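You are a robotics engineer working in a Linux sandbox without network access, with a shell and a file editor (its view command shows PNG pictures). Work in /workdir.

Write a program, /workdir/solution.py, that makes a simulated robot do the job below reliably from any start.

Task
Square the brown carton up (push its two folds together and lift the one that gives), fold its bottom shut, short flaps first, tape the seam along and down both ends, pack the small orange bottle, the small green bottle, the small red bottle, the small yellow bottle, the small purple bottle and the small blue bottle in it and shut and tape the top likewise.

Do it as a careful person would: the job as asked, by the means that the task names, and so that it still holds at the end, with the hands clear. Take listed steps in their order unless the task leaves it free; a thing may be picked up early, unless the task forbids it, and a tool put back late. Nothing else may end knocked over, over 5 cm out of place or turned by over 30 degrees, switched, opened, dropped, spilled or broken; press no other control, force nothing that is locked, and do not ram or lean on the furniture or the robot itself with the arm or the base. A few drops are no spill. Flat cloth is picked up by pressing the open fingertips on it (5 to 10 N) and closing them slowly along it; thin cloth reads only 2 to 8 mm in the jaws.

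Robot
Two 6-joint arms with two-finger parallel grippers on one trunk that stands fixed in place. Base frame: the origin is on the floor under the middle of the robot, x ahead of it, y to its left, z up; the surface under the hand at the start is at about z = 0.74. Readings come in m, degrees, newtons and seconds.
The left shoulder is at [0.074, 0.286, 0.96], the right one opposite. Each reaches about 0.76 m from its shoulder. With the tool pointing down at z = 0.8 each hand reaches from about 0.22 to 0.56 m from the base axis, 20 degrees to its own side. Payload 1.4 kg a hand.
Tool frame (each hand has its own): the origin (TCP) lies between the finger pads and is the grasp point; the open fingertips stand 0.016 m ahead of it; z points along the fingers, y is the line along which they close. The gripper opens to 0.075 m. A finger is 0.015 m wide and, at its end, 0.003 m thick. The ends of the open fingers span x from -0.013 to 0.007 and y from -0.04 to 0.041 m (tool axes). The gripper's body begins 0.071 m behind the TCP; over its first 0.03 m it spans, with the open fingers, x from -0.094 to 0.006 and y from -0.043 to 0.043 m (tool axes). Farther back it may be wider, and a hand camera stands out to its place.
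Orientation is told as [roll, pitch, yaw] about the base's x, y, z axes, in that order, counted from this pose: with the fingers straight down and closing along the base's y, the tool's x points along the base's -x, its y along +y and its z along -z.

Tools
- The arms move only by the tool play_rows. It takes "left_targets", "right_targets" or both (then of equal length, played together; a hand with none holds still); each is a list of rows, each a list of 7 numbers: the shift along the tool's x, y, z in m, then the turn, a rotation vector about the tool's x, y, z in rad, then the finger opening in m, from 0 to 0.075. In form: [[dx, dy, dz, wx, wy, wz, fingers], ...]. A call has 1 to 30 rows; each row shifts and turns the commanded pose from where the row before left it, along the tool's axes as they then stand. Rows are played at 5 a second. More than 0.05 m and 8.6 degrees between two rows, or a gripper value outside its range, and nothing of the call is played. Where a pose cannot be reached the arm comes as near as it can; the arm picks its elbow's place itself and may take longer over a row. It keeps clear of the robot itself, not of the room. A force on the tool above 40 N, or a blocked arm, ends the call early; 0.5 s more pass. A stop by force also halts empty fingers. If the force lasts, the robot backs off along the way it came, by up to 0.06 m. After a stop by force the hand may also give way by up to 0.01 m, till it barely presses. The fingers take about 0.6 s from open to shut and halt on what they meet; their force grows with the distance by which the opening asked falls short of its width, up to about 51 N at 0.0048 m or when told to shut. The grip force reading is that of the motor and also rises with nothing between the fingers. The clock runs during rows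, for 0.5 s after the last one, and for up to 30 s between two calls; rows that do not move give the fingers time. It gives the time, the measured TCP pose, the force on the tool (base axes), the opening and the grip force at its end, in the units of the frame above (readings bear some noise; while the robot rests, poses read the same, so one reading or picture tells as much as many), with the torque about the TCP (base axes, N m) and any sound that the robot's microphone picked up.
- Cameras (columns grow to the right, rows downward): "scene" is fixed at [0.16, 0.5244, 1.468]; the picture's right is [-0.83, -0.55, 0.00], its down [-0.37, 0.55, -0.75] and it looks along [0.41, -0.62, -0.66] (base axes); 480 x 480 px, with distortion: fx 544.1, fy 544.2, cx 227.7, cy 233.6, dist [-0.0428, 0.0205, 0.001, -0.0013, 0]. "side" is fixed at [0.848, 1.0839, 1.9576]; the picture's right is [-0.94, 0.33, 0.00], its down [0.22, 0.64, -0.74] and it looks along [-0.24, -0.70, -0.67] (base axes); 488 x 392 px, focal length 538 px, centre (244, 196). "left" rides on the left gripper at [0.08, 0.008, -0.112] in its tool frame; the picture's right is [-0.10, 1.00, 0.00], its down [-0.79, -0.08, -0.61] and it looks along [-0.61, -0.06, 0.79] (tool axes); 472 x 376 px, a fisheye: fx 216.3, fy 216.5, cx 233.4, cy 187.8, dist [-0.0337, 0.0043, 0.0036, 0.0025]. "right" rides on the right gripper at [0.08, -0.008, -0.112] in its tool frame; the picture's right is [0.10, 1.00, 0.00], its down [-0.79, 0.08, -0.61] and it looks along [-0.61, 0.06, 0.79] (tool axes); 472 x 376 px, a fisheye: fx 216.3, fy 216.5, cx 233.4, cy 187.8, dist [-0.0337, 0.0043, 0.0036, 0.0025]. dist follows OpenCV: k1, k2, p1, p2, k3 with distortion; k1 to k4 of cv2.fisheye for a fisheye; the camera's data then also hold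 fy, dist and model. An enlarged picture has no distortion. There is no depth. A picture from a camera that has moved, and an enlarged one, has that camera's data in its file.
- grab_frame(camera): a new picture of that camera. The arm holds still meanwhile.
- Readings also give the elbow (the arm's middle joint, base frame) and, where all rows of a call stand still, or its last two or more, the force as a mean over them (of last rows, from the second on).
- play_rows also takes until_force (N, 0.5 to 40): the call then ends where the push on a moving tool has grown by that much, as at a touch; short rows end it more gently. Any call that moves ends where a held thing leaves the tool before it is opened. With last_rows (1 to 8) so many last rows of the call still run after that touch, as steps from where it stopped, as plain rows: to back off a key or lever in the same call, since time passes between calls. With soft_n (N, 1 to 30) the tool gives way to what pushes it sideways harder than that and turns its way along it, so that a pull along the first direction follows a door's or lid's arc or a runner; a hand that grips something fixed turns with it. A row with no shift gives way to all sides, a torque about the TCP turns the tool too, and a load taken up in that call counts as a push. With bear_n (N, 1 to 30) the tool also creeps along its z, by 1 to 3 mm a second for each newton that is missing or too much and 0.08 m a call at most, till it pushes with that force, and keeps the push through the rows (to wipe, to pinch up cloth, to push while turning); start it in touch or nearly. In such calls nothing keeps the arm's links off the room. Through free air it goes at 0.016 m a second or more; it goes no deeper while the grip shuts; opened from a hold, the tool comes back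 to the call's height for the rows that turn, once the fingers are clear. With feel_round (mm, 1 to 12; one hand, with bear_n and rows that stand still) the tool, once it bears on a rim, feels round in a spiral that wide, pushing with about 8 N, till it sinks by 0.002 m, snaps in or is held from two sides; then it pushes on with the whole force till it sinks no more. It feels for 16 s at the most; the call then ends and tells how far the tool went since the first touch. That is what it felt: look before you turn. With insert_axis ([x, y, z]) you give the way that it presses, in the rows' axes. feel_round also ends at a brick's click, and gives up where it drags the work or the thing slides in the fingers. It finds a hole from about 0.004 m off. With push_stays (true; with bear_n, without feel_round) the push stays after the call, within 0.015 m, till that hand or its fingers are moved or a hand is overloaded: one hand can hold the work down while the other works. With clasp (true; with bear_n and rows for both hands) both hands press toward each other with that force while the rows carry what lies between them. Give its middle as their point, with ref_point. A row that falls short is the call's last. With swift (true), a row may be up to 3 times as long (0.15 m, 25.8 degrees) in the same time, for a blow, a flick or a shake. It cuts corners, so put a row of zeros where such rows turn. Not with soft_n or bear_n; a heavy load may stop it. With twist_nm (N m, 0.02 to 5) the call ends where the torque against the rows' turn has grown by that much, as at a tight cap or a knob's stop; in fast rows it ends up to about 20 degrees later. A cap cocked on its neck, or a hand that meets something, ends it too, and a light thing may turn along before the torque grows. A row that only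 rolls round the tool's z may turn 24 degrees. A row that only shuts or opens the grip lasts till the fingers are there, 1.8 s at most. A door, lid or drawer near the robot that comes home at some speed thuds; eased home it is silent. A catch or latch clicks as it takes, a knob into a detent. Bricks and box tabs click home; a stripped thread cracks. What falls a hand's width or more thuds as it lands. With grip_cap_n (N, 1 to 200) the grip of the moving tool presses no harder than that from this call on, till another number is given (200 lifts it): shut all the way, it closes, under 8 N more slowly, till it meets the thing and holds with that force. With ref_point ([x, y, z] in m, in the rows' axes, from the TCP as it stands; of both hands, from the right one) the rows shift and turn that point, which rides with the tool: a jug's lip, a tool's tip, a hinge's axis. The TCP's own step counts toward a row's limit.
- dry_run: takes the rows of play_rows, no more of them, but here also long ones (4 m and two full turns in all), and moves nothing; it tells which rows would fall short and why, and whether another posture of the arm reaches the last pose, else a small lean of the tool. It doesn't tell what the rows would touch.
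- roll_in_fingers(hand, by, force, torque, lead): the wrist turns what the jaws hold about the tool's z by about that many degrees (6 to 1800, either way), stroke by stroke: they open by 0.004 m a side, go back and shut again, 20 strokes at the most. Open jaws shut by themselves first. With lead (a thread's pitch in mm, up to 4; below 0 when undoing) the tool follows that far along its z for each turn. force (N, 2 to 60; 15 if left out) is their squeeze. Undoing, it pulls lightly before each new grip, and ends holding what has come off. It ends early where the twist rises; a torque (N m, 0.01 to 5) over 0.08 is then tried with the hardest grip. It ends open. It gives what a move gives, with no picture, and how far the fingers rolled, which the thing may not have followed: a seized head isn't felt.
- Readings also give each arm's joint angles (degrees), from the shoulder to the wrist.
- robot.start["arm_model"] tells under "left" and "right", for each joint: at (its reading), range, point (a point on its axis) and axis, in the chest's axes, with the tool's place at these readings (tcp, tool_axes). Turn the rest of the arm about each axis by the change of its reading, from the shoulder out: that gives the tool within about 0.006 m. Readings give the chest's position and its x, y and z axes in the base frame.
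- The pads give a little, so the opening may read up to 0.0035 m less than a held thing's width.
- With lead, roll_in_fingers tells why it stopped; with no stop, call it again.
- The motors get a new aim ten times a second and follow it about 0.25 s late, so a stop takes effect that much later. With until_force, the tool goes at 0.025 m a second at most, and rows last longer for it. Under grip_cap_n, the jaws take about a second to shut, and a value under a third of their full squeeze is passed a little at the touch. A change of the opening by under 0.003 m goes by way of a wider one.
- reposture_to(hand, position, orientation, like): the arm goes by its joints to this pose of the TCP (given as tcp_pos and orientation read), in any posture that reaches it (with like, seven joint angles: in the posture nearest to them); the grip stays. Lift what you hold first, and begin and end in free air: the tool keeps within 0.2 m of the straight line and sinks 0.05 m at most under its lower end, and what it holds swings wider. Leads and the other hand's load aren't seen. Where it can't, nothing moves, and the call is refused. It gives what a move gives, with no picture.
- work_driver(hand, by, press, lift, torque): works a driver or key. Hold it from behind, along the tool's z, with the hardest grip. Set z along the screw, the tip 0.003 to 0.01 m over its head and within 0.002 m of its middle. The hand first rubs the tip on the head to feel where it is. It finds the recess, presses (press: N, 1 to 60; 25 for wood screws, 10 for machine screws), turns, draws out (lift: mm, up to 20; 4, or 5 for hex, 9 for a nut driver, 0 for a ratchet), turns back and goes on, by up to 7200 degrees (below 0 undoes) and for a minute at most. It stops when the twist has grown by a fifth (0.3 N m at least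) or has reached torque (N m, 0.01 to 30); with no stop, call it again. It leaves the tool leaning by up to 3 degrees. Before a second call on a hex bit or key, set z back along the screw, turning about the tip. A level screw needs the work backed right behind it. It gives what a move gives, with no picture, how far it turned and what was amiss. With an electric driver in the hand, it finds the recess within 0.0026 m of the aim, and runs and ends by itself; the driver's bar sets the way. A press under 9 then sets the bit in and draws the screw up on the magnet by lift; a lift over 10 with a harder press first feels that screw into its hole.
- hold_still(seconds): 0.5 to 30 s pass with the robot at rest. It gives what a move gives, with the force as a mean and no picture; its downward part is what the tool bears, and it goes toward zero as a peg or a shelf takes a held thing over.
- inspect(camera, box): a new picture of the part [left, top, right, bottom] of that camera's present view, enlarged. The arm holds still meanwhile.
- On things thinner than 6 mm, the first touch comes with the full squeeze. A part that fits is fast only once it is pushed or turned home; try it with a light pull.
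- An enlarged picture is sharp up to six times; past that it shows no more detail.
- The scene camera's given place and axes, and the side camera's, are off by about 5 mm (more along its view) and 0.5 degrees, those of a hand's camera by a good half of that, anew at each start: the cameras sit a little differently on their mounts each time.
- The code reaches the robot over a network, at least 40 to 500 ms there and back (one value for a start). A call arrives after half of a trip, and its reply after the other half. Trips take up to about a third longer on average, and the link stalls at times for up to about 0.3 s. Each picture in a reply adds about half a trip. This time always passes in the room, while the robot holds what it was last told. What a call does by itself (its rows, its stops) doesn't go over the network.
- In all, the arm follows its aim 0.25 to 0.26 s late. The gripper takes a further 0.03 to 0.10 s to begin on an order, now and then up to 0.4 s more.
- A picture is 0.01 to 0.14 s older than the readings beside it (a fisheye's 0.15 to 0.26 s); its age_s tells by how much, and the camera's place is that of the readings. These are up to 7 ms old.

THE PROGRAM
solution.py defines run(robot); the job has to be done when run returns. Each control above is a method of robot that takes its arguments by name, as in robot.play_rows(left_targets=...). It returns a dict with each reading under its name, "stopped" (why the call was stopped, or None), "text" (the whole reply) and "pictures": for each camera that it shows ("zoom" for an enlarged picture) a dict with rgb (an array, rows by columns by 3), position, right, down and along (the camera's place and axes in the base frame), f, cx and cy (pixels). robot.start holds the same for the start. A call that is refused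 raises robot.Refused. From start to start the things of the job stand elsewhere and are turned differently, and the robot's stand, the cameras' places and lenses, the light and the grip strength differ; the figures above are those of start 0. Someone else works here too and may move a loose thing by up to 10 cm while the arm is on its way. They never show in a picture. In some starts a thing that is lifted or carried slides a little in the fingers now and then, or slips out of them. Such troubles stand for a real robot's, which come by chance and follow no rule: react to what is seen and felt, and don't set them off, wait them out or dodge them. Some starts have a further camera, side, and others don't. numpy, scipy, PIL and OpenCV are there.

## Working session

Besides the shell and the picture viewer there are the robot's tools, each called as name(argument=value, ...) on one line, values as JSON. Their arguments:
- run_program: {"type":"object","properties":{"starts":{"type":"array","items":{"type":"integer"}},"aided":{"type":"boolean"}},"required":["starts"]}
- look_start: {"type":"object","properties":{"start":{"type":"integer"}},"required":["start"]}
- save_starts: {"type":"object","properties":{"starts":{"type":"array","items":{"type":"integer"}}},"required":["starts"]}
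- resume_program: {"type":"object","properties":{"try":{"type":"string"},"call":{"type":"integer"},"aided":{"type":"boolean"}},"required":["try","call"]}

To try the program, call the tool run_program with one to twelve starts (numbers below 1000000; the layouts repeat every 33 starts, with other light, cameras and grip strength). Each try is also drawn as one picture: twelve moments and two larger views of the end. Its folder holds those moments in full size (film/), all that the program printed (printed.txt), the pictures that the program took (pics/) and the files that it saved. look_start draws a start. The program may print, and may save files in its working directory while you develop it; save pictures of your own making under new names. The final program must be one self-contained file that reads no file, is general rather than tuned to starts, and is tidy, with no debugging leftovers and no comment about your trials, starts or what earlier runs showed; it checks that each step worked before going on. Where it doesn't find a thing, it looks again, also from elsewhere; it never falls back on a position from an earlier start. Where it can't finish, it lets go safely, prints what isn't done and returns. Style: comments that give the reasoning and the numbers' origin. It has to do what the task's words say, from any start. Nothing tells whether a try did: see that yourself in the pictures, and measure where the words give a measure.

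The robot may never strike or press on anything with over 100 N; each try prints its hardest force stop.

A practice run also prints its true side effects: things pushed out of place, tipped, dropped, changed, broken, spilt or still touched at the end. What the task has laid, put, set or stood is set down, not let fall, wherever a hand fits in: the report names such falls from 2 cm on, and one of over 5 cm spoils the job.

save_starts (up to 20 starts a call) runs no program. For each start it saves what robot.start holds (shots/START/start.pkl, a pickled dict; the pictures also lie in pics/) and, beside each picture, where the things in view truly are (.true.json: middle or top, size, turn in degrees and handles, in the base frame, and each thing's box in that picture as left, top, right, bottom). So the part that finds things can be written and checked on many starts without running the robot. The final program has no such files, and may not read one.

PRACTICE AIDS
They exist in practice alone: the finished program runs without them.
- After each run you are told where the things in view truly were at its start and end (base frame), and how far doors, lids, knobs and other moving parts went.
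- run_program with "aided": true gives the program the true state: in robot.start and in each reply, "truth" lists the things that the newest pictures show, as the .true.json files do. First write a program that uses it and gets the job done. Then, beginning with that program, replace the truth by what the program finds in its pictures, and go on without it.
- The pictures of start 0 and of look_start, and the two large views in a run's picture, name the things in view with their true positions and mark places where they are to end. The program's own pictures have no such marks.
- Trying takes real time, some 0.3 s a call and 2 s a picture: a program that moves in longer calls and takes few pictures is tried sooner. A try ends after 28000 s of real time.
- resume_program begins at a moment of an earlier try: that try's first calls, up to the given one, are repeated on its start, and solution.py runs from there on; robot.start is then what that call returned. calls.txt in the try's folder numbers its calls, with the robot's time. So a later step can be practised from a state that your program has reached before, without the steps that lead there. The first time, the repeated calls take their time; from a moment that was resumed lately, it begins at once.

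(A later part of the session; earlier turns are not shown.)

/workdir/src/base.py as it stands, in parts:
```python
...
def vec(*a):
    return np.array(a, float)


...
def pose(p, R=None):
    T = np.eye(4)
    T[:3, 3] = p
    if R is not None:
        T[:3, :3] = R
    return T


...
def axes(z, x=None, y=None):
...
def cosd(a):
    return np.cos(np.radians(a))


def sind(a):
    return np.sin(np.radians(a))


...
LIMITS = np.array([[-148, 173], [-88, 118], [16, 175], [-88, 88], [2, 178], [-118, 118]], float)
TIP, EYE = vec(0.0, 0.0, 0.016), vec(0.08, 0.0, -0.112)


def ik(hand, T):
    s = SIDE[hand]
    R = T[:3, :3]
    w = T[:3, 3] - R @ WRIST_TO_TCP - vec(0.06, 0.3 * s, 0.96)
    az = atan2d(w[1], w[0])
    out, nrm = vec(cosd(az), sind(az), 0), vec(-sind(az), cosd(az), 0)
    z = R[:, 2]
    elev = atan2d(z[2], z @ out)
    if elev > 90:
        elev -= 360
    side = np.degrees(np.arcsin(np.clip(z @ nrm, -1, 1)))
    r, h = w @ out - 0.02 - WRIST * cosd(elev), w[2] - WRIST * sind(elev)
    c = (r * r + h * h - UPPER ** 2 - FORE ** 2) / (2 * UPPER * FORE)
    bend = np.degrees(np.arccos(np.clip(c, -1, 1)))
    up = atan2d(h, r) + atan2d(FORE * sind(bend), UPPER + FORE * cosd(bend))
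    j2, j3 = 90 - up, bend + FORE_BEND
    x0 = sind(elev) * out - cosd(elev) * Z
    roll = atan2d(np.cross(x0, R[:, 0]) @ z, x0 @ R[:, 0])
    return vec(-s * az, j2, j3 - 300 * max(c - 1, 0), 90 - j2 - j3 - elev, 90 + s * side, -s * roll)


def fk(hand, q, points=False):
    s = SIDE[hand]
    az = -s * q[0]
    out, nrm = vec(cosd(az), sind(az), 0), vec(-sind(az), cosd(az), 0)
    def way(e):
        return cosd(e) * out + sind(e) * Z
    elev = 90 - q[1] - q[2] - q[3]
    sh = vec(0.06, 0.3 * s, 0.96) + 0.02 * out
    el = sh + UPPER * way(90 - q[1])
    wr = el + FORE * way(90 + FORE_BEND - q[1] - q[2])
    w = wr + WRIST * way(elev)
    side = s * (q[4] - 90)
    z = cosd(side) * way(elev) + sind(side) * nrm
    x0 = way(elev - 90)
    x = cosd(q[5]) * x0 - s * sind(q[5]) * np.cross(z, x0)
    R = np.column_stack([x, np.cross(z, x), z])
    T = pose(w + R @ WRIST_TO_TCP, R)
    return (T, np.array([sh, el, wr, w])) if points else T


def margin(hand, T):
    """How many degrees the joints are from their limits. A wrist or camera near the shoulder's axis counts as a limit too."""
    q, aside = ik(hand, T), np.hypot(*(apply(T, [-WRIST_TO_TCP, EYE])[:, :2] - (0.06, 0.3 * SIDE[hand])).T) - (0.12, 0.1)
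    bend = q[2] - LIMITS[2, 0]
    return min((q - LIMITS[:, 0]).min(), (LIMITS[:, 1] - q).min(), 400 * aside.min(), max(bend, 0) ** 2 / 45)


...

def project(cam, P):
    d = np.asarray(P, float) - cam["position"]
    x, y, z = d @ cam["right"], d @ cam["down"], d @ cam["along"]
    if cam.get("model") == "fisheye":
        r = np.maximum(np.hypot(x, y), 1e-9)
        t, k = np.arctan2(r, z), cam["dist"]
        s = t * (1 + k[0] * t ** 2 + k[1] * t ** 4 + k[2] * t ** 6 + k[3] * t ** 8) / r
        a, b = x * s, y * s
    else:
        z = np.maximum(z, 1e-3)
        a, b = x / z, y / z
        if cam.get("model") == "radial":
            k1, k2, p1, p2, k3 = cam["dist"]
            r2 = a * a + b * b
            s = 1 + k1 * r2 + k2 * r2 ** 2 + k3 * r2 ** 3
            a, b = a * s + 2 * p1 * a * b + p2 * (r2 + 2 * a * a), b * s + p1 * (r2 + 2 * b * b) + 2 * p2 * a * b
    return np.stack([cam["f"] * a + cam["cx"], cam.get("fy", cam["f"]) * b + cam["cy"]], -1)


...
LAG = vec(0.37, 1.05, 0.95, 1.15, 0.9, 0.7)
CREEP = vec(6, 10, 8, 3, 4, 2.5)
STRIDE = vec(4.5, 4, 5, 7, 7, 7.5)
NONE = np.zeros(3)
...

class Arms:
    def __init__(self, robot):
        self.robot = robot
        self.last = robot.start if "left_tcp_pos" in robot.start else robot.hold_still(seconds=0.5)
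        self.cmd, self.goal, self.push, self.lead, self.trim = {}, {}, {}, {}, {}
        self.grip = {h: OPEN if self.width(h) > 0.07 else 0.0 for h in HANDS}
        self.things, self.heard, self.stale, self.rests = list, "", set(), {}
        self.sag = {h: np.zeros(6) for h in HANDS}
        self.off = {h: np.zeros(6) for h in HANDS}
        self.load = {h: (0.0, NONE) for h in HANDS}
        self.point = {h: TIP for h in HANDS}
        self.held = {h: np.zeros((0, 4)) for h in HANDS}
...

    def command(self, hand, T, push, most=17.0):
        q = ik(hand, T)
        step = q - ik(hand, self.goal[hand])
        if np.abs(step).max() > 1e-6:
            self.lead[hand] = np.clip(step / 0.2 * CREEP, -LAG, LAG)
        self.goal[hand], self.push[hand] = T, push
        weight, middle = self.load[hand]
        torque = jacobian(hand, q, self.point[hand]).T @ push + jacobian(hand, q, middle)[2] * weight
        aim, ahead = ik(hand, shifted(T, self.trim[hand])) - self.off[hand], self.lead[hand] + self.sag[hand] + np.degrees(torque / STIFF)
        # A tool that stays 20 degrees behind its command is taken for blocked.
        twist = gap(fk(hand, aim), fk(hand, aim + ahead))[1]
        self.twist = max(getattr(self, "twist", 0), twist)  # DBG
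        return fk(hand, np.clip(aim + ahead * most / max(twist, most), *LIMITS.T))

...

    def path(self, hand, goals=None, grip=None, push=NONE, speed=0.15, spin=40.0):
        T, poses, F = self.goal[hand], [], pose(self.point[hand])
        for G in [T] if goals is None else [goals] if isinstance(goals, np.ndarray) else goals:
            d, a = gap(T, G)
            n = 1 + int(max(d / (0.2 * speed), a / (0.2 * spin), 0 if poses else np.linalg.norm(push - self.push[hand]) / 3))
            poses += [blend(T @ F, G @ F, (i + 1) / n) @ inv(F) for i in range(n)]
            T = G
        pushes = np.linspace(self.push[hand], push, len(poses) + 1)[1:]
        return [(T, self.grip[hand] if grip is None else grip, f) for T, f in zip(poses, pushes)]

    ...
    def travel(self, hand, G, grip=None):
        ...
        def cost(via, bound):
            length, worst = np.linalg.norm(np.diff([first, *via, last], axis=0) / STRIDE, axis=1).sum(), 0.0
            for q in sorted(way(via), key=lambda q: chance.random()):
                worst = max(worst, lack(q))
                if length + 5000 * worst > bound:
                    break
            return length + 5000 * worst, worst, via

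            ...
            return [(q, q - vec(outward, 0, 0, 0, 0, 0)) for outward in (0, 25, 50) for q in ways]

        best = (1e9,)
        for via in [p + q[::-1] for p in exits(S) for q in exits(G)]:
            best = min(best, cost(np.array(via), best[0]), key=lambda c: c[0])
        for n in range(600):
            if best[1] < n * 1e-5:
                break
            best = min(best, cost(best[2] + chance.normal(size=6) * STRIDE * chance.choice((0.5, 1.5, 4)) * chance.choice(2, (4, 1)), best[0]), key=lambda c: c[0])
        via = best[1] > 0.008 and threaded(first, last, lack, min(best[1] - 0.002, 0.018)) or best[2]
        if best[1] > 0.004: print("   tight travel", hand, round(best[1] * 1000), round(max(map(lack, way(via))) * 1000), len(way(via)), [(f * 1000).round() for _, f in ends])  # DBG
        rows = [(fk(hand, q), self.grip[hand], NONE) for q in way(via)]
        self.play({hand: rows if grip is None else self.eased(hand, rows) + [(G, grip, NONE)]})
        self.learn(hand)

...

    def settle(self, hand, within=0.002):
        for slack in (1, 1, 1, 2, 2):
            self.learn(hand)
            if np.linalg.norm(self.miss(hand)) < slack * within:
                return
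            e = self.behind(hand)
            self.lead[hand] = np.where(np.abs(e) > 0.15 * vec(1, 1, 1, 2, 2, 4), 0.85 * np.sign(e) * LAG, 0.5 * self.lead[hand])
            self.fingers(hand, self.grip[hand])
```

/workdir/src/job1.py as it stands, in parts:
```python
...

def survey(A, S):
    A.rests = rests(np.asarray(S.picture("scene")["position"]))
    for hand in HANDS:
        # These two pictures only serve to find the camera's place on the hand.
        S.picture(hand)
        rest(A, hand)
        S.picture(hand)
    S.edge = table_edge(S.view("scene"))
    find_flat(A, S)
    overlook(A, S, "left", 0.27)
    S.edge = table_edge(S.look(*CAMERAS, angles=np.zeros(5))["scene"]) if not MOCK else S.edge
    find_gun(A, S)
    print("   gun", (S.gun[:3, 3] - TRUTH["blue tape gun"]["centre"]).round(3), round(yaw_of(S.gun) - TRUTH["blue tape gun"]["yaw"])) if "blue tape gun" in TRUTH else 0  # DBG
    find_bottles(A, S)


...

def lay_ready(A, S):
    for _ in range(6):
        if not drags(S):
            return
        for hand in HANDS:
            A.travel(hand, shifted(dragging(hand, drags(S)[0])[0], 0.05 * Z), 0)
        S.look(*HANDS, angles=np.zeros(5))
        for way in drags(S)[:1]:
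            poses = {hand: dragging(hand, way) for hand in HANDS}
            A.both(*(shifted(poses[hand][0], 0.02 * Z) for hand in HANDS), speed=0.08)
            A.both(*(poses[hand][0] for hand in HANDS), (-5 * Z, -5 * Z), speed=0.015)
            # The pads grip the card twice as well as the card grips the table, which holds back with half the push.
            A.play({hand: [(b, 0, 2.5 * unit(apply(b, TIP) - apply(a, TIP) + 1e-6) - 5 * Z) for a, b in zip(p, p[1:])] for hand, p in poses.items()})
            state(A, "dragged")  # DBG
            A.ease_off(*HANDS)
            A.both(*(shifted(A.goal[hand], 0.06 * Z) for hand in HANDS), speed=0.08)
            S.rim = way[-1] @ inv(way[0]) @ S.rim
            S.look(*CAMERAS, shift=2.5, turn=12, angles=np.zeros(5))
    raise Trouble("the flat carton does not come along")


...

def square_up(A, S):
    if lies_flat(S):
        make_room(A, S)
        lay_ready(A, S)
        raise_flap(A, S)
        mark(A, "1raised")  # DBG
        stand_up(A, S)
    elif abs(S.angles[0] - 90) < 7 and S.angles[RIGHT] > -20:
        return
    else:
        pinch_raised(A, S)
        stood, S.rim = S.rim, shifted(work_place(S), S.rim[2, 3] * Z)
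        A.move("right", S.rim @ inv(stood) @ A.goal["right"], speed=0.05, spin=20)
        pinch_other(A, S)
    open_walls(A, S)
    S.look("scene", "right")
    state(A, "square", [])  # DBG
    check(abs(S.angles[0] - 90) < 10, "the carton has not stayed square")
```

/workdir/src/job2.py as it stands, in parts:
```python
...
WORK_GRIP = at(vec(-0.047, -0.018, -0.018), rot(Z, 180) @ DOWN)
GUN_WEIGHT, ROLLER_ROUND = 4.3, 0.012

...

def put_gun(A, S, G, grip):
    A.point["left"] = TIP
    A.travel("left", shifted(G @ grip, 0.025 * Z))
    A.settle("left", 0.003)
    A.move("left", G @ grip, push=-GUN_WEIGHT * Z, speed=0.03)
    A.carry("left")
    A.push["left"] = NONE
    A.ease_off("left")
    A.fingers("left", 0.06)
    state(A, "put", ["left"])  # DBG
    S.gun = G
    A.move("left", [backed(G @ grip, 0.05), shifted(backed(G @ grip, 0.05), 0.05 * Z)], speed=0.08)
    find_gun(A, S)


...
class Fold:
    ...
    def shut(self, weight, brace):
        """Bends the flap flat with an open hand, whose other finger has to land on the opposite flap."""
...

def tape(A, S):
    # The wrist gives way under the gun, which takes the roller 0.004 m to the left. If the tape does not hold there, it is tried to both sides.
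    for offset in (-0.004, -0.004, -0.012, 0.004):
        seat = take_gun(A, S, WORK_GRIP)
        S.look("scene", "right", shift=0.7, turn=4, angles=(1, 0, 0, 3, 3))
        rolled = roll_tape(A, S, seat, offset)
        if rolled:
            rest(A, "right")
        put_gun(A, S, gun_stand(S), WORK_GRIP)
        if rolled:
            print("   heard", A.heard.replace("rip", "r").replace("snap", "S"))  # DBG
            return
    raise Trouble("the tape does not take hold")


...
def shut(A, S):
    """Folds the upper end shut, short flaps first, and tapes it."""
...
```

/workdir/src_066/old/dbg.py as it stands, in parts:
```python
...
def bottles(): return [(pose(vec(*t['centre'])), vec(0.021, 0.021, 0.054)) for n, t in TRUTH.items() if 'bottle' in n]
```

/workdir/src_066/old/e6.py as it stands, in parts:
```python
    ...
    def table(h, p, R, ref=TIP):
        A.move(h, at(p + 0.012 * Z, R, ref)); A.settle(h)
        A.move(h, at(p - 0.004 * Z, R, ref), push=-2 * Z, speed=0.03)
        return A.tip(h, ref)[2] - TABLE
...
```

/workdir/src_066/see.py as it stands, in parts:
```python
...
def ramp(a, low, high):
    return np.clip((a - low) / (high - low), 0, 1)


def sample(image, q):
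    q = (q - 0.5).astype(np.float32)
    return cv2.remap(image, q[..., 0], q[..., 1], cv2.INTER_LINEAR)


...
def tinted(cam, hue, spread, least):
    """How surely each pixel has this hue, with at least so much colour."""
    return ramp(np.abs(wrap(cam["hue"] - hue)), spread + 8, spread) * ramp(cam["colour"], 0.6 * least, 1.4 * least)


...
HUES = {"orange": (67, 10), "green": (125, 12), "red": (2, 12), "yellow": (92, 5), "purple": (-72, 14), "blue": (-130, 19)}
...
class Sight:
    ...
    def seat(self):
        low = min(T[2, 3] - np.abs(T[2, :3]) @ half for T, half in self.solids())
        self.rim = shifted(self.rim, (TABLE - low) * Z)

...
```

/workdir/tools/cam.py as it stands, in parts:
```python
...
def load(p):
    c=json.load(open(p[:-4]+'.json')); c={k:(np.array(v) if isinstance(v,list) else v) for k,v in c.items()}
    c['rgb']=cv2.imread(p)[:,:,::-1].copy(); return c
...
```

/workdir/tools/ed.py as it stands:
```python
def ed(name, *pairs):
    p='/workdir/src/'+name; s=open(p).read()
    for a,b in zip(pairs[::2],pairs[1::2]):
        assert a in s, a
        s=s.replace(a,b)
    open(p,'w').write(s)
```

```bash
cd /workdir; grep -v '# DBG' src/see.py
```

```text
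# The carton: half the inner length and width, the walls' height, the flaps' depth and the card's thickness.
LONG, WIDE, HIGH, FLAP, CARD = 0.08, 0.055, 0.125, 0.055, 0.0035
# The moments (N m) at which a flap's crease yields, from the push that folds it. Let go, a flap springs back by nearly half.
SHORT_CREASE, LONG_CREASE = 0.19, 0.27
# The upper flaps of the standing carton, by their place in Sight.angles, and the way that each one's wall faces.
NEAR, FAR, RIGHT, LEFT = 1, 2, 3, 4
OUT = {NEAR: X, FAR: -X, RIGHT: Y, LEFT: -Y}


def panels(square=90.0, upper=(0, 0, 0, 0), lower=(0, 0, 0, 0)):
    """The carton's 12 panels as (pose, half sizes), seen from the middle of its upper rim.

    x runs along the seam. square is the angle between the walls; the flaps go in the order +x, -x, +y, -y.
    """
    across, out = vec(cosd(square), sind(square), 0), []
    for k, (middle, along) in enumerate(((LONG * X, across), (-LONG * X, -across), (WIDE * across, -X), (-WIDE * across, X))):
        half, drop = (WIDE, CARD) if k < 2 else (LONG, 0.0)
        wall = pose(middle - HIGH / 2 * Z, axes(Z, x=along))
        out.append((wall @ pose(-CARD / 2 * Y), vec(half, CARD / 2, HIGH / 2 - drop)))
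        for s, fold in ((1, upper[k]), (-1, lower[k])):
            hinge = wall @ pose(s * (HIGH / 2 - drop) * Z, rot(X, -s * fold))
            out.append((hinge @ pose(vec(0, -CARD / 2, s * FLAP / 2)), vec(half - CARD, CARD / 2, FLAP / 2)))
    return out


def placed(T, solids):
    return [(T @ S, half) for S, half in solids]


def ramp(a, low, high):
    return np.clip((a - low) / (high - low), 0, 1)


def sample(image, q):
    q = (q - 0.5).astype(np.float32)
    return cv2.remap(image, q[..., 0], q[..., 1], cv2.INTER_LINEAR)


def grid(xs, ys, zs):
    return np.stack(np.meshgrid(xs, ys, zs, indexing="ij"), -1).reshape(-1, 3)


def ring(radius, z=0.0, n=12):
    return np.array([(radius * cosd(a), radius * sind(a), z) for a in np.arange(n) * 360 / n])


def tinted(cam, hue, spread, least):
    """How surely each pixel has this hue, with at least so much colour."""
    return ramp(np.abs(wrap(cam["hue"] - hue)), spread + 8, spread) * ramp(cam["colour"], 0.6 * least, 1.4 * least)


def sorted_out(cam, casts):
    """Adds to a picture what its pixels show. Colours are log ratios to the grey table, which undoes cast and exposure."""
    r, g, b = np.log(cv2.GaussianBlur(cam["rgb"].astype(np.float32), (0, 0), 0.7) + 3).transpose(2, 0, 1)
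    values = np.dstack([r - g, g - b, g])
    table = sample(values, project(cam, grid(np.arange(0.3, 0.62, 0.01), np.arange(-0.45, 0.45, 0.01), TABLE))[None])[0]
    grey = [v[(np.hypot(v[:, 0], v[:, 1] - 0.08) < 0.18) & (v[:, 2] > np.log(70))] for v in (table, values[::5, ::5].reshape(-1, 3))]
    # A camera's exposure changes, but its cast stays. So that is taken from the picture that has shown the most of the table.
    *cast, exposure = np.median(grey[len(grey[0]) < 100], axis=0)
    casts.append((len(grey[0]), cast))
    red, yellow, light = (values - np.float32([*max(casts)[1], exposure])).transpose(2, 0, 1)
    cam = dict(cam, light=light, hue=atan2d(yellow, red), colour=np.hypot(red, yellow))
    dark = cv2.morphologyEx(np.uint8((light < -0.7) & (red + yellow < 0.2)), cv2.MORPH_OPEN, np.ones((5, 5)))
    return dict(cam, card=tinted(cam, 55, 12, 0.2) * ramp(light, -1.8, -1.5), tape=tinted(cam, 55, 12, 0.55), blue=tinted(cam, -140, 25, 0.3),
                clear=np.float32(1 - cv2.dilate(dark, np.ones((5, 5)), borderValue=1)))


def on_level(cam, pixel, z):
    """The point at height z that a pixel shows, or None if it is far off the table."""
    P = grid(np.arange(0, 1, 0.03), np.arange(-0.9, 0.9, 0.03), z)
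    p = P[np.linalg.norm(project(cam, P) - pixel, axis=1).argmin()]
    for _ in range(3):
        q = project(cam, [p, p + 0.001 * X, p + 0.001 * Y])
        p = p + np.r_[0.001 * np.linalg.lstsq((q[1:] - q[0]).T, pixel - q[0], rcond=None)[0], 0].clip(-0.03, 0.03)
    return p if np.linalg.norm(project(cam, p) - pixel) < 1 else None


def match(cams, marks, low, high):
    """The level pose, with (x, y, yaw) between low and high, in which the marks (image, points, weight) score best in the pictures."""
    chance = np.random.default_rng(0)
    tried = chance.uniform(low, high, (12000, 3))
    for spread in (0.015, 0.01, 0.007, 0.004, 0.002, 0.001, 0.0):
        x, y, c, s = tried[:, :1], tried[:, 1:2], cosd(tried[:, 2:]), sind(tried[:, 2:])
        moved = [np.stack([x + c * P[:, 0] - s * P[:, 1], y + s * P[:, 0] + c * P[:, 1], 0 * x + P[:, 2]], -1) for _, P, _ in marks]
        score = np.mean([sum(weight * sample(cam[image], project(cam, P)).mean(1) for (image, _, weight), P in zip(marks, moved)).clip(0) for cam in cams], axis=0)
        tried = np.repeat(tried[np.argsort(-score)[:150]], 12, axis=0)
        tried += chance.normal(size=tried.shape) * vec(1, 1, 800) * spread * (np.arange(len(tried)) % 12 > 0)[:, None]
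    return pose(vec(*tried[0, :2], 0), rot(Z, tried[0, 2])), score.max()


def table_edge(cam):
    """The x of the table's near edge: the farthest line across the picture at which the plain grey ends."""
    xs, ys = np.arange(0.16, 0.47, 0.002), np.arange(-0.45, 0.55, 0.005)
    q = project(cam, grid(xs, ys, TABLE)).reshape(len(xs), len(ys), 2)
    light, colour, clear = (cv2.blur(sample(cam[k], q), (5, 1)) for k in ("light", "colour", "clear"))
    grey = (colour[8:] < 0.1) & (np.abs(light[8:]) < 0.4) & (np.minimum(clear[8:], clear[:-8]) > 0.9) & (colour[:-8] < 0.25)
    step = ramp(np.abs(light[6:-2] - light[2:-6]) + np.abs(colour[6:-2] - colour[2:-6]), 0.04, 0.1)
    score = (step * grey).sum(1) / (grey.sum(1) + 15)
    return xs[4:-4][score > 0.75 * score.max()][-1] - 0.003


# The bottles: their height and radius, their black caps' height and radius, and the hues of what they hold, each with its spread.
TALL, ROUND, CAP_TALL, CAP_ROUND = 0.107, 0.021, 0.015, 0.016
CAP_LEVEL = TABLE + TALL - CAP_TALL / 2
HUES = {"orange": (67, 10), "green": (125, 12), "red": (2, 12), "yellow": (92, 5), "purple": (-72, 14), "blue": (-130, 19)}


def bottles_in(cam):
    """The upright bottles in a picture, as (cap's middle, its seeming size over the true one, share of each hue)."""
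    dark = cv2.morphologyEx(np.uint8((cam["light"] < -1.0) & (cam["colour"] < 0.35)), cv2.MORPH_OPEN, np.ones((3, 3)))
    count, _, sizes, middles = cv2.connectedComponentsWithStats(cv2.morphologyEx(dark, cv2.MORPH_CLOSE, np.ones((3, 3))))
    shades, found = [tinted(cam, hue, spread, 0.3) + 0.5 * tinted(cam, hue, 2 * spread, 0.3) for hue, spread in HUES.values()], []
    for area, middle in zip(sizes[1:, 4], middles[1:] + 0.5):
        p = on_level(cam, middle, CAP_LEVEL) if area > 30 else None
        if p is None:
            continue
        outline = project(cam, p + np.vstack([ring(CAP_ROUND, s * CAP_TALL / 2, 24) for s in (-1, 1)]))
        # Blur takes about a pixel off a cap. The lower the camera, the more its size has to tell its distance.
        size, eye = (np.sqrt(area) + 1.2) / np.sqrt(cv2.contourArea(cv2.convexHull(np.float32(outline)))), cam["position"]
        nearer = size ** ramp(eye[2] - p[2], 0.3, 0.03)
        p, size, outline = eye + (p - eye) / nearer, size / nearer, middle + (outline - middle) * size
        # A white label may hide most of the colour.
        below = project(cam, p + grid((-0.012, 0, 0.012), (-0.012, 0, 0.012), np.linspace(-0.09, -0.025, 9)))[None]
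        shares = np.array([sample(shade, below).mean() for shade in shades])
        inside, around = (np.median(sample(cam["light"], (middle + k * (outline - middle))[None])) for k in (0.5, 1.5))
        if 0.85 < size < 1.2 and abs(p[2] - CAP_LEVEL) < 0.025 and shares.max() > 0.06 and around > inside + 0.45:
            found.append((p, size, shares))
    return found


def lying_in(cams, colour, low, high, others):
    """How plainly a fallen bottle shows outside of the solids in others, and its pose: on the table under its middle, x toward its cap."""
    def parts(cam):
        shown = np.ones_like(cam["light"])
        for solids in others:
            cv2.fillConvexPoly(shown, cv2.convexHull(np.int32(project(cam, edge_points(solids)).clip(-9999, 9999))), 0)
        label = 0.8 * ramp(cam["light"], 0.15, 0.3) * ramp(cam["colour"], 0.25, 0.15)
        return dict(cam, cap=shown * ramp(cam["light"], -0.7, -1.1) * ramp(cam["colour"], 0.45, 0.3), body=shown * (tinted(cam, *HUES[colour], 0.42) + label))

    along = np.linspace(-0.048, 0.008, 8)
    marks = [("cap", grid((0.041, 0.046, 0.051), (-0.012, 0, 0.012), 0), 0.45), ("cap", ring(0.032) + 0.046 * X, -0.7),
             ("body", grid(along, (-0.016, 0, 0.016), 0), 0.55), ("body", np.vstack([grid(along, (-0.028, 0.028), 0), grid(-0.075, (-0.01, 0.01), 0)]), -0.6)]
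    M, score = match([parts(cam) for cam in cams], [(image, P + (TABLE + ROUND) * Z, weight) for image, P, weight in marks], low, high)
    return score, shifted(M, TABLE * Z)


# The tape gun as it lies on its side, seen from its middle: x runs from the handle to the roller, z up.
GUN_HEIGHT, ROLL, ROLLER = 0.029, vec(0.037, 0.009, 0), vec(0.142, -0.051, 0)


def gun_in(cam):
    """The gun's pose in a picture, by its blue hub in the brown roll and its blue handle; None if it does not show."""
    along = np.linspace(-0.151, -0.028, 8)
    marks = [("blue", ROLL + np.vstack([ring(0.033, 0.025), ring(0.015, 0.025, 6)]), 0.2),
             ("tape", ROLL + np.vstack([ring(0.043, 0.025), ring(0.051, 0.025), ring(0.051, 0.01)]), 0.45),
             ("blue", grid(along, (-0.026, -0.01), (-0.012, 0.012)), 0.45), ("blue", grid(along, (-0.04, 0.004), 0), -0.3)]
    marks = [(image, P + (TABLE + GUN_HEIGHT) * Z, weight) for image, P, weight in marks]
    G, score = match([cam], [(image, P - ROLL, weight) for image, P, weight in marks], (0.22, 0.05, -60), (0.8, 0.6, 120))
    return G @ pose((TABLE + GUN_HEIGHT) * Z - ROLL) if score > 0.6 else None


def roll_in(cam, G):
    """How far the tape roll is from where the gun's pose G has it, by the rims of its face (radii 0.038 and 0.055 m)."""
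    best, warm = NONE, cam["colour"] * cosd(cam["hue"] - 45)
    for step in (0.006, 0.002, 0.0005):
        tried = best + step * grid(*np.tile(np.arange(-6, 7), (3, 1)))
        score = sum(side * inside * sample(warm, project(cam, apply(G, tried[:, None] + ROLL + ring(radius + side * step, 0.025, 36)))).mean(1)
                    for radius, inside in ((0.038, 1), (0.055, -1)) for side in (-1, 1))
        best = tried[score.argmax()]
    return best


def first_hit(eye, P, solids):
    """For the rays from eye through P: how far they go, and which solid they meet."""
    rays = (P - eye) / np.linalg.norm(P - eye, axis=1, keepdims=True)
    depth = np.full((len(solids), len(P)), 9.0)
    for d, (T, half) in zip(depth, solids):
        ends = (np.array([-half, half])[:, None] - apply(inv(T), eye)) / (rays @ T[:3, :3] + 1e-12)
        near, far = ends.min(0).max(1), ends.max(0).min(1)
        d[(near < far) & (near > 0)] = near[(near < far) & (near > 0)]
    return depth.min(0), depth.argmin(0)


# Points along the edges of a panel's two faces, in shares of its half sizes, and the edges' directions.
EDGES = np.array([(s, face, end, 1, 0, 0) for s in np.linspace(-0.9, 0.9, 10) for face in (-1, 1) for end in (-1, 1)] +
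                 [(end, face, s, 0, 0, 1) for s in np.linspace(-0.85, 0.85, 7) for face in (-1, 1) for end in (-1, 1)])


def edge_points(solids):
    return np.vstack([apply(T, EDGES[:, :3] * half) for T, half in solids])


def edge_offsets(cam, solids, reach):
    """Looks for the solids' edges in a picture: which points show, their normals, how far off they lie, how surely."""
    P, eye = edge_points(solids), cam["position"]
    far = np.linalg.norm(P - eye, axis=1)
    aside = np.cross(P - eye, np.vstack([EDGES[:, 3:] @ T[:3, :3].T for T, _ in solids]))
    aside *= (1.5 * far / cam["f"] / (np.linalg.norm(aside, axis=1) + 1e-9))[:, None]
    (da, a), (db, b) = first_hit(eye, P - aside, solids), first_hit(eye, P + aside, solids)
    facing = np.array([T[:3, 1] for T, _ in solids])
    outline = (db > 8) * 1.0 - (da > 8)
    inner = (np.maximum(da, db) < 8) & (a != b) & ((np.abs(da - db) > 0.03) | (np.abs((facing[a] * facing[b]).sum(1)) < 0.8))
    shown = np.flatnonzero(((outline != 0) | inner & (reach < 3)) & (first_hit(eye, P, solids)[0] > far - 0.001))
    q, outline = project(cam, P[shown]), outline[shown, None]
    normal = project(cam, (P + aside)[shown]) - q
    normal /= np.linalg.norm(normal, axis=1, keepdims=True) + 1e-9
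    steps = np.arange(-2.5 * reach, 2.5 * reach + 0.1, 0.5)

    def across(image, shift):
        return sample(cam[image], q[:, None] + (steps[:, None] + shift) * normal[:, None])

    edge = np.where(outline, ramp(outline * (across("card", -1.2) - across("card", 1.2)), 0.2, 0.8),
                    0.5 * ramp(np.abs(across("light", -1) - across("light", 1)), 0.08, 0.4))
    edge = edge ** 2 * across("clear", 0) * np.exp(-0.5 * (steps / reach) ** 2)
    total = edge.sum(1)
    seen = (outline[:, 0] != 0) & (across("clear", 0).min(1) > 0.5)
    return shown, normal, edge @ steps / (total + 1e-9), total / (total + 0.7), seen


# The outline of an open finger as its camera sees it, in the tool's axes: up the back edge, round the tip, down the outer side.
FINGER = np.array([(-39.5, 37.5, -34.6), (-23, 37.5, -8.6), (-8, 37.5, 13.1), (5, 37.5, 15.4), (5, 40.2, 16.6), (5, 44, -5.6),
                   (5, 52.2, -27.6), (5, 62.5, -51.6)]) / 1000


def mount_error(cam, T):
    """How far a hand's camera is from its given place, in the axes of the tool T, by where it sees its own open fingers."""
    P, ahead = (np.array([a + (s + more) * (b - a) for line in (FINGER, FINGER[::-1] * (1, -1, 1)) for a, b in zip(line, line[1:])
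                          for s in (0.2, 0.5, 0.8)]) for more in (0, 0.01))
    normal = (project(cam, apply(T, ahead)) - project(cam, apply(T, P)))[:, ::-1] * (1, -1)
    normal /= np.linalg.norm(normal, axis=1, keepdims=True)
    best = NONE
    for step, pixels in ((0.002, 2.5), (0.0007, 1.5), (0.00025, 1)):
        tried = best + step * grid(*np.outer((1, 1, 2), np.arange(-5, 6))) @ np.array([cam[k] for k in ("right", "down", "along")])
        q = project(cam, apply(T, P) - tried[:, None])
        best = tried[np.tanh(2 * (sample(cam["light"], q + pixels * normal) - sample(cam["light"], q - pixels * normal))).mean(1).argmax()]
    return best @ T[:3, :3]


CAMERAS = ("scene",) + HANDS


def nudged(T, e):
    """T, shifted by e[:3] (cm) and turned about its own origin by e[3:] (degrees)."""
    return pose(T[:3, 3] + e[:3] / 100, Rotation.from_rotvec(np.radians(e[3:6])).as_matrix() @ T[:3, :3])


def bottle_solid(cap):
    return pose(vec(*cap[:2], TABLE + TALL / 2)), vec(ROUND, ROUND, TALL / 2)


def gun_solids(G):
    return placed(G, [(pose(vec(0.065, 0, 0)), vec(0.09, 0.063, GUN_HEIGHT)), (pose(vec(-0.09, -0.018, 0)), vec(0.064, 0.011, 0.016))])


# The rim of the flat carton's bottom end, seen from the middle of the wall that it lies on. Its layers gape by 2 degrees.
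FLAT = pose(vec(WIDE, -HIGH / 2, 0.0055), rot(X, 90))


class Sight:
    """Keeps track of the things on the table, and of how far the three cameras are from where they are said to be."""

    def __init__(self, arms):
        self.arms, arms.things = arms, self.things
        self.edge, self.gun, self.gun_home = None, None, None
        self.failures, self.chance = 0, np.random.default_rng(0)
        self.bottles, self.fallen, self.moved, self.packed, self.taken = {}, {}, [], {}, {}
        self.rim, self.angles, self.maybe = None, np.zeros(9), []
        self.scene_off, self.mounts, self.casts = np.zeros(6), {hand: {} for hand in HANDS}, {name: [] for name in CAMERAS}
        self.doubt = np.diag(np.r_[np.full(6, 0.6), np.full(12, 1.5)] ** 2)

    def solids(self, change=np.zeros(15)):
        a = self.angles + change[6:]
        return placed(nudged(self.rim, change), panels(a[0], a[1:5], a[5:]))

    def things(self):
        """All that stands in an arm's way."""
        things = [bottle_solid(p) for p in self.bottles.values()] + [(shifted(M, ROUND * Z), vec(TALL / 2, ROUND, ROUND)) for M in self.fallen.values()]
        home = self.gun if self.gun_home is None else self.gun_home
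        if self.edge is not None:
            # The instruction card leans back from 0.4 m behind the table's edge.
            things.append((pose(vec(self.edge + 0.45, 0, TABLE + 0.11), rot(Y, 20)), vec(0.01, 0.22, 0.125)))
        if home is not None:
            # The job's part of the table ends with the tape gun. Further left lie other things, such as folded shirts.
            things.append((pose(vec(self.edge + 0.33, home[1, 3] + 0.425, TABLE)), vec(0.3, 0.3, 0.05)))
        return things + ([] if self.gun is None else gun_solids(self.gun)) + ([] if self.rim is None else self.solids())

    def corrected(self, name, cam, change=np.zeros(6)):
        if name in HANDS:
            q = ik(name, self.arms.read(name))
            M = fk(name, q + change) @ inv(fk(name, q - self.arms.off[name]))
        else:
            M = nudged(pose(cam["position"]), self.scene_off + change) @ pose(-np.asarray(cam["position"]))
        return dict(cam, position=apply(M, cam["position"]), **{k: M[:3, :3] @ cam[k] for k in ("right", "down", "along")})

    def picture(self, name):
        """A new picture, in which what the arms hide is marked as not clear."""
        cam = sorted_out(self.arms.robot.grab_frame(camera=name)["pictures"][name], self.casts[name])
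        if name in HANDS:
            T, errors = self.arms.reading(name), self.mounts[name]
            # Something dark behind a finger spoils that measure, so it is the median over all the places that the hand has looked from.
            if self.arms.width(name) > OPEN - 0.0006:
                errors[tuple(np.round(T[:3, 3] / 0.03))] = mount_error(cam, T)
            cam["position"] = cam["position"] + T[:3, :3] @ np.median(list(errors.values()) or [NONE], axis=0)
        for hand in set(HANDS) - {name}:
            for p, r in zip(*body(hand, self.arms.read(hand))):
                depth = (p - cam["position"]) @ cam["along"]
                if r > 0.035 and depth > 0.08:
                    cv2.circle(cam["clear"], project(cam, p).clip(-9999, 9999).astype(int), int(0.036 * cam["f"] / np.linalg.norm(p - cam["position"])), 0, -1)
        return cam

    def view(self, name):
        return self.corrected(name, self.picture(name))

    def seat(self):
        low = min(T[2, 3] - np.abs(T[2, :3]) @ half for T, half in self.solids())
        self.rim = shifted(self.rim, (TABLE - low) * Z)

    def find(self, cam):
        """Moves the carton, in its present shape, to where it best covers the card in a picture."""
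        P = edge_points(self.solids())[::7]
        middle = (P.min(0) + P.max(0)) / 2
        marks = [("card", middle * Z + size * (P - middle), weight) for size, weight in ((0.93, 1), (1.2, -0.5))]
        self.rim = match([cam], marks, (self.edge, -0.3, -90), (self.edge + 0.38, 0.4, 90))[0] @ shifted(self.rim, -level(middle))

    def fit(self, views, prior, reaches):
        """Fits the carton's edges and the cameras' errors to pictures: the share of its outline found, the changes, their weights."""
        x = np.zeros(33)
        for reach in reaches:
            solids = self.solids(x[:15])
            P = edge_points(solids)
            moved = [edge_points(self.solids(x[:15] + 0.05 * k)) for k in np.eye(15)]
            H, g, counts = prior.copy(), -prior @ x, []
            for name, view in views.items():
                own = slice(15 + 6 * CAMERAS.index(name), 21 + 6 * CAMERAS.index(name))
                cam = self.corrected(name, view, x[own])
                i, normal, offset, weight, seen = edge_offsets(cam, solids, reach)
                q, J = project(cam, P[i]), np.zeros((33, len(i)))
                J[:15] = [((project(cam, M[i]) - q) * normal).sum(1) / 0.05 for M in moved]
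                J[own] = [((project(self.corrected(name, view, x[own] + 0.05 * k), P[i]) - q) * normal).sum(1) / 0.05 for k in np.eye(6)]
                counts.append(((weight[seen] > 0.4).sum(), seen.sum() + 5))
                weight = weight / (1 + reach) ** 2
                H, g = H + J * weight @ J.T, g + J * weight @ offset
            x = x + np.linalg.solve(H, g)
        found, expected = np.transpose(counts)
        return (found.sum() / expected.sum() + max(found / expected)) / 2, x, H, self.rim, self.angles

    def look(self, *names, shift=1.5, turn=6.0, angles=(4, 4, 4, 4, 4), lift=0.0, held=False):
        """Fits the carton to new pictures. The numbers say how far it may be from the last estimate (cm, degrees)."""
        if not lift:
            self.seat()
        views = {n: self.picture(n) for n in names}
        prior = np.diag(np.r_[shift, shift, lift, 5 * lift, 5 * lift, turn, angles, np.zeros(22)] ** 2 + 1e-6)
        # An arm's error changes with its posture and with the play in its joints.
        drift = np.r_[np.zeros(6), np.tile(vec(0.3, 0.3, 0.3, 0.8, 0.8, 0.8), 2)] * np.repeat([n in names for n in CAMERAS], 6)
        prior[15:, 15:] = self.doubt + np.diag(drift ** 2)
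        prior, guesses, best = np.linalg.inv(prior), [(self.rim, self.angles)] + self.maybe, (-1,)
        # A fit that begins 14 pixels wide may be drawn off by the drawings on the instruction card, so a poor one is begun again at 5.
        # If still little of its outline is where it should be, a loose carton is searched for all over the table.
        for name, first, poor in [(None, 0, 0.6), (None, 3, 0.75)] + [(name, 0, 0.6) for name in names if not held]:
            for self.rim, self.angles in guesses if best[0] < poor else ():
                if name:
                    self.find(self.corrected(name, views[name]))
                other = self.fit(views, prior, (14, 10, 7, 5, 3.5, 2.5, 1.8, 1.3)[first:])
                best = other if other[0] > best[0] + (0.1 if name or first else 0.03) else best
        share, x, H, self.rim, self.angles = best
        # The hand that holds the carton tells its place better than a poor fit does.
        if held and share < 0.55:
            return {}
        if share < 0.3:
            raise Trouble("the carton is not to be seen as it should be")
        self.rim, self.angles, self.maybe = nudged(self.rim, x), self.angles + x[6:15], []
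        self.scene_off, self.doubt = self.scene_off + x[15:21], np.linalg.inv(H)[15:, 15:]
        for h, change in zip(HANDS, x[21:].reshape(2, 6)):
            self.arms.correct(h, self.arms.off[h] + change)
        return {name: self.corrected(name, view) for name, view in views.items()}
```

```bash
cd /workdir/tools; python3 - <<'E'
from ed import ed
ed('base.py','''def ik(hand, T):
''','''def ik(hand, T):
    """The six joint angles for a tool pose. Beyond the arm's reach the elbow's angle runs out of its range, so margin() notices it."""
''','''def fk(hand, q, points=False):
''','''def fk(hand, q, points=False):
    """The tool pose for six joint angles, and if asked for, the places of shoulder, elbow, wrist and the wrist's centre."""
''','''vec(-sind(az), cosd(az), 0)
    def way(e):
        return cosd(e) * out + sind(e) * Z
    elev''','''vec(-sind(az), cosd(az), 0)

    def way(e):
        return cosd(e) * out + sind(e) * Z

    elev''','''TIP, EYE = vec(0.0''','''# The fingertips and the hand's camera, in the tool's axes.
TIP, EYE = vec(0.0''','''CREEP = vec(6''','''# How fast that lag builds up with a joint's speed (s), and the step of each joint in one row of free travel (degrees).
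CREEP = vec(6''','''def project(cam, P):
''','''def project(cam, P):
    """The pixels at which a camera shows the points P, by OpenCV's lens models."""
''','''class Arms:
''','''class Arms:
    """Moves the soft arms. goal is where a hand is meant to be, cmd what the robot has been told, and off the error of the joints' readings."""

''','''    def command(self, hand, T, push, most=17.0):
''','''    def command(self, hand, T, push, most=17.0):
        """The pose to command so that the hand gets to T and pushes there, in spite of sag, friction and its load."""
''','''    def path(self, hand, goals=None, grip=None, push=NONE, speed=0.15, spin=40.0):
''','''    def path(self, hand, goals=None, grip=None, push=NONE, speed=0.15, spin=40.0):
        """Rows of 0.2 s on straight lines through the goals, over which the hand's push changes to push."""
''','''    def settle(self, hand, within=0.002):
''','''    def settle(self, hand, within=0.002):
        """Brings a free hand onto its goal, by leading each joint with nearly the lag that its friction causes."""
''','''            best = min(best, cost(best[2] + chance.normal(size=6) * STRIDE * chance.choice((0.5, 1.5, 4)) * chance.choice(2, (4, 1)), best[0]), key=lambda c: c[0])
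''','''            via = best[2] + chance.normal(size=6) * STRIDE * chance.choice((0.5, 1.5, 4)) * chance.choice(2, (4, 1))
            best = min(best, cost(via, best[0]), key=lambda c: c[0])
''')
ed('see.py','''        score = np.mean([sum(weight * sample(cam[image], project(cam, P)).mean(1) for (image, _, weight), P in zip(marks, moved)).clip(0) for cam in cams], axis=0)
''','''        score = np.mean([sum(weight * sample(cam[image], project(cam, P)).mean(1) for (image, _, weight), P in zip(marks, moved)).clip(0)
                         for cam in cams], axis=0)
''','''        return dict(cam, cap=shown * ramp(cam["light"], -0.7, -1.1) * ramp(cam["colour"], 0.45, 0.3), body=shown * (tinted(cam, *HUES[colour], 0.42) + label))
''','''        cap = ramp(cam["light"], -0.7, -1.1) * ramp(cam["colour"], 0.45, 0.3)
        return dict(cam, cap=shown * cap, body=shown * (tinted(cam, *HUES[colour], 0.42) + label))
''','''        self.rim, self.angles, self.maybe = None, np.zeros(9), []
''','''        # The carton: its upper rim's pose, the angles of its walls and its eight flaps, and other states that it may be in after a failure.
        self.rim, self.angles, self.maybe = None, np.zeros(9), []
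''','''        self.doubt = np.diag(''','''        # The scene camera is off by about 0.5 cm and 0.5 degrees, and each joint by 1.5 degrees.
        self.doubt = np.diag(''','''    def seat(self):
''','''    def seat(self):
        """Sets the carton's model down on the table."""
''')
ed('job1.py','''def survey(A, S):
''','''def survey(A, S):
    """Finds the table's edge, the flat carton, the tape gun and the six bottles."""
''','''def lay_ready(A, S):
''','''def lay_ready(A, S):
    """Drags the flat carton under two fingertips to where both hands can work on it."""
''','''def square_up(A, S):
''','''def square_up(A, S):
    """Opens the flat carton into a square tube that stands bottom end up."""
''')
ed('job2.py','''GUN_WEIGHT, ROLLER_ROUND''','''# The gun's weight, as the arm reads it, and its roller's radius.
GUN_WEIGHT, ROLLER_ROUND''','''def put_gun(A, S, G, grip):
''','''def put_gun(A, S, G, grip):
    """Lays the gun down at G, and lets go only once the table bears it."""
''','''def tape(A, S):
''','''def tape(A, S):
    """Tapes the seam that the right hand holds shut."""
''')
E
./final; awk 'length>150{print FILENAME": "FNR": "length}' ../solution.py; grep -n -i '\btr[iy]al\|\bstarts\b\|\brun [0-9]\|earlier\|debug\|print(' ../solution.py; grep -n 'open(\|import ' ../solution.py
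```

```text
2164 lines 159
../solution.py: 705: 158
../solution.py: 842: 152
../solution.py: 873: 159
../solution.py: 963: 151
../solution.py: 1637: 153
1780:        # Where the arm hardly reaches, the gun may run 8 degrees askew and lean 6 less. Under 42 degrees its blade would scrape the far end.
2096:        print("Trouble: %s." % trouble)
2164:    print("Not done: %s." % "; ".join(name for name, _ in steps) if steps else "Done: the carton is packed, shut and taped.")
10:import contextlib
11:import itertools
12:import re
14:import cv2
15:import numpy as np
16:from scipy.optimize import linear_sum_assignment
17:from scipy.spatial.transform import Rotation/workdir/tools/./final:8: SyntaxWarning: invalid escape sequence '\.'
  assert not re.search('MOCK|TRUTH|DBG|robot\.n\b',t)
python3.13: No module named pyflakes
```

```bash
cd /workdir; grep -n 'robot\.n\b\|state(\|mark(\|troubled\|stowed\|spotted' solution.py; cp -r src src_067; cp solution.py final_067.py
```

```text
(no output)
```

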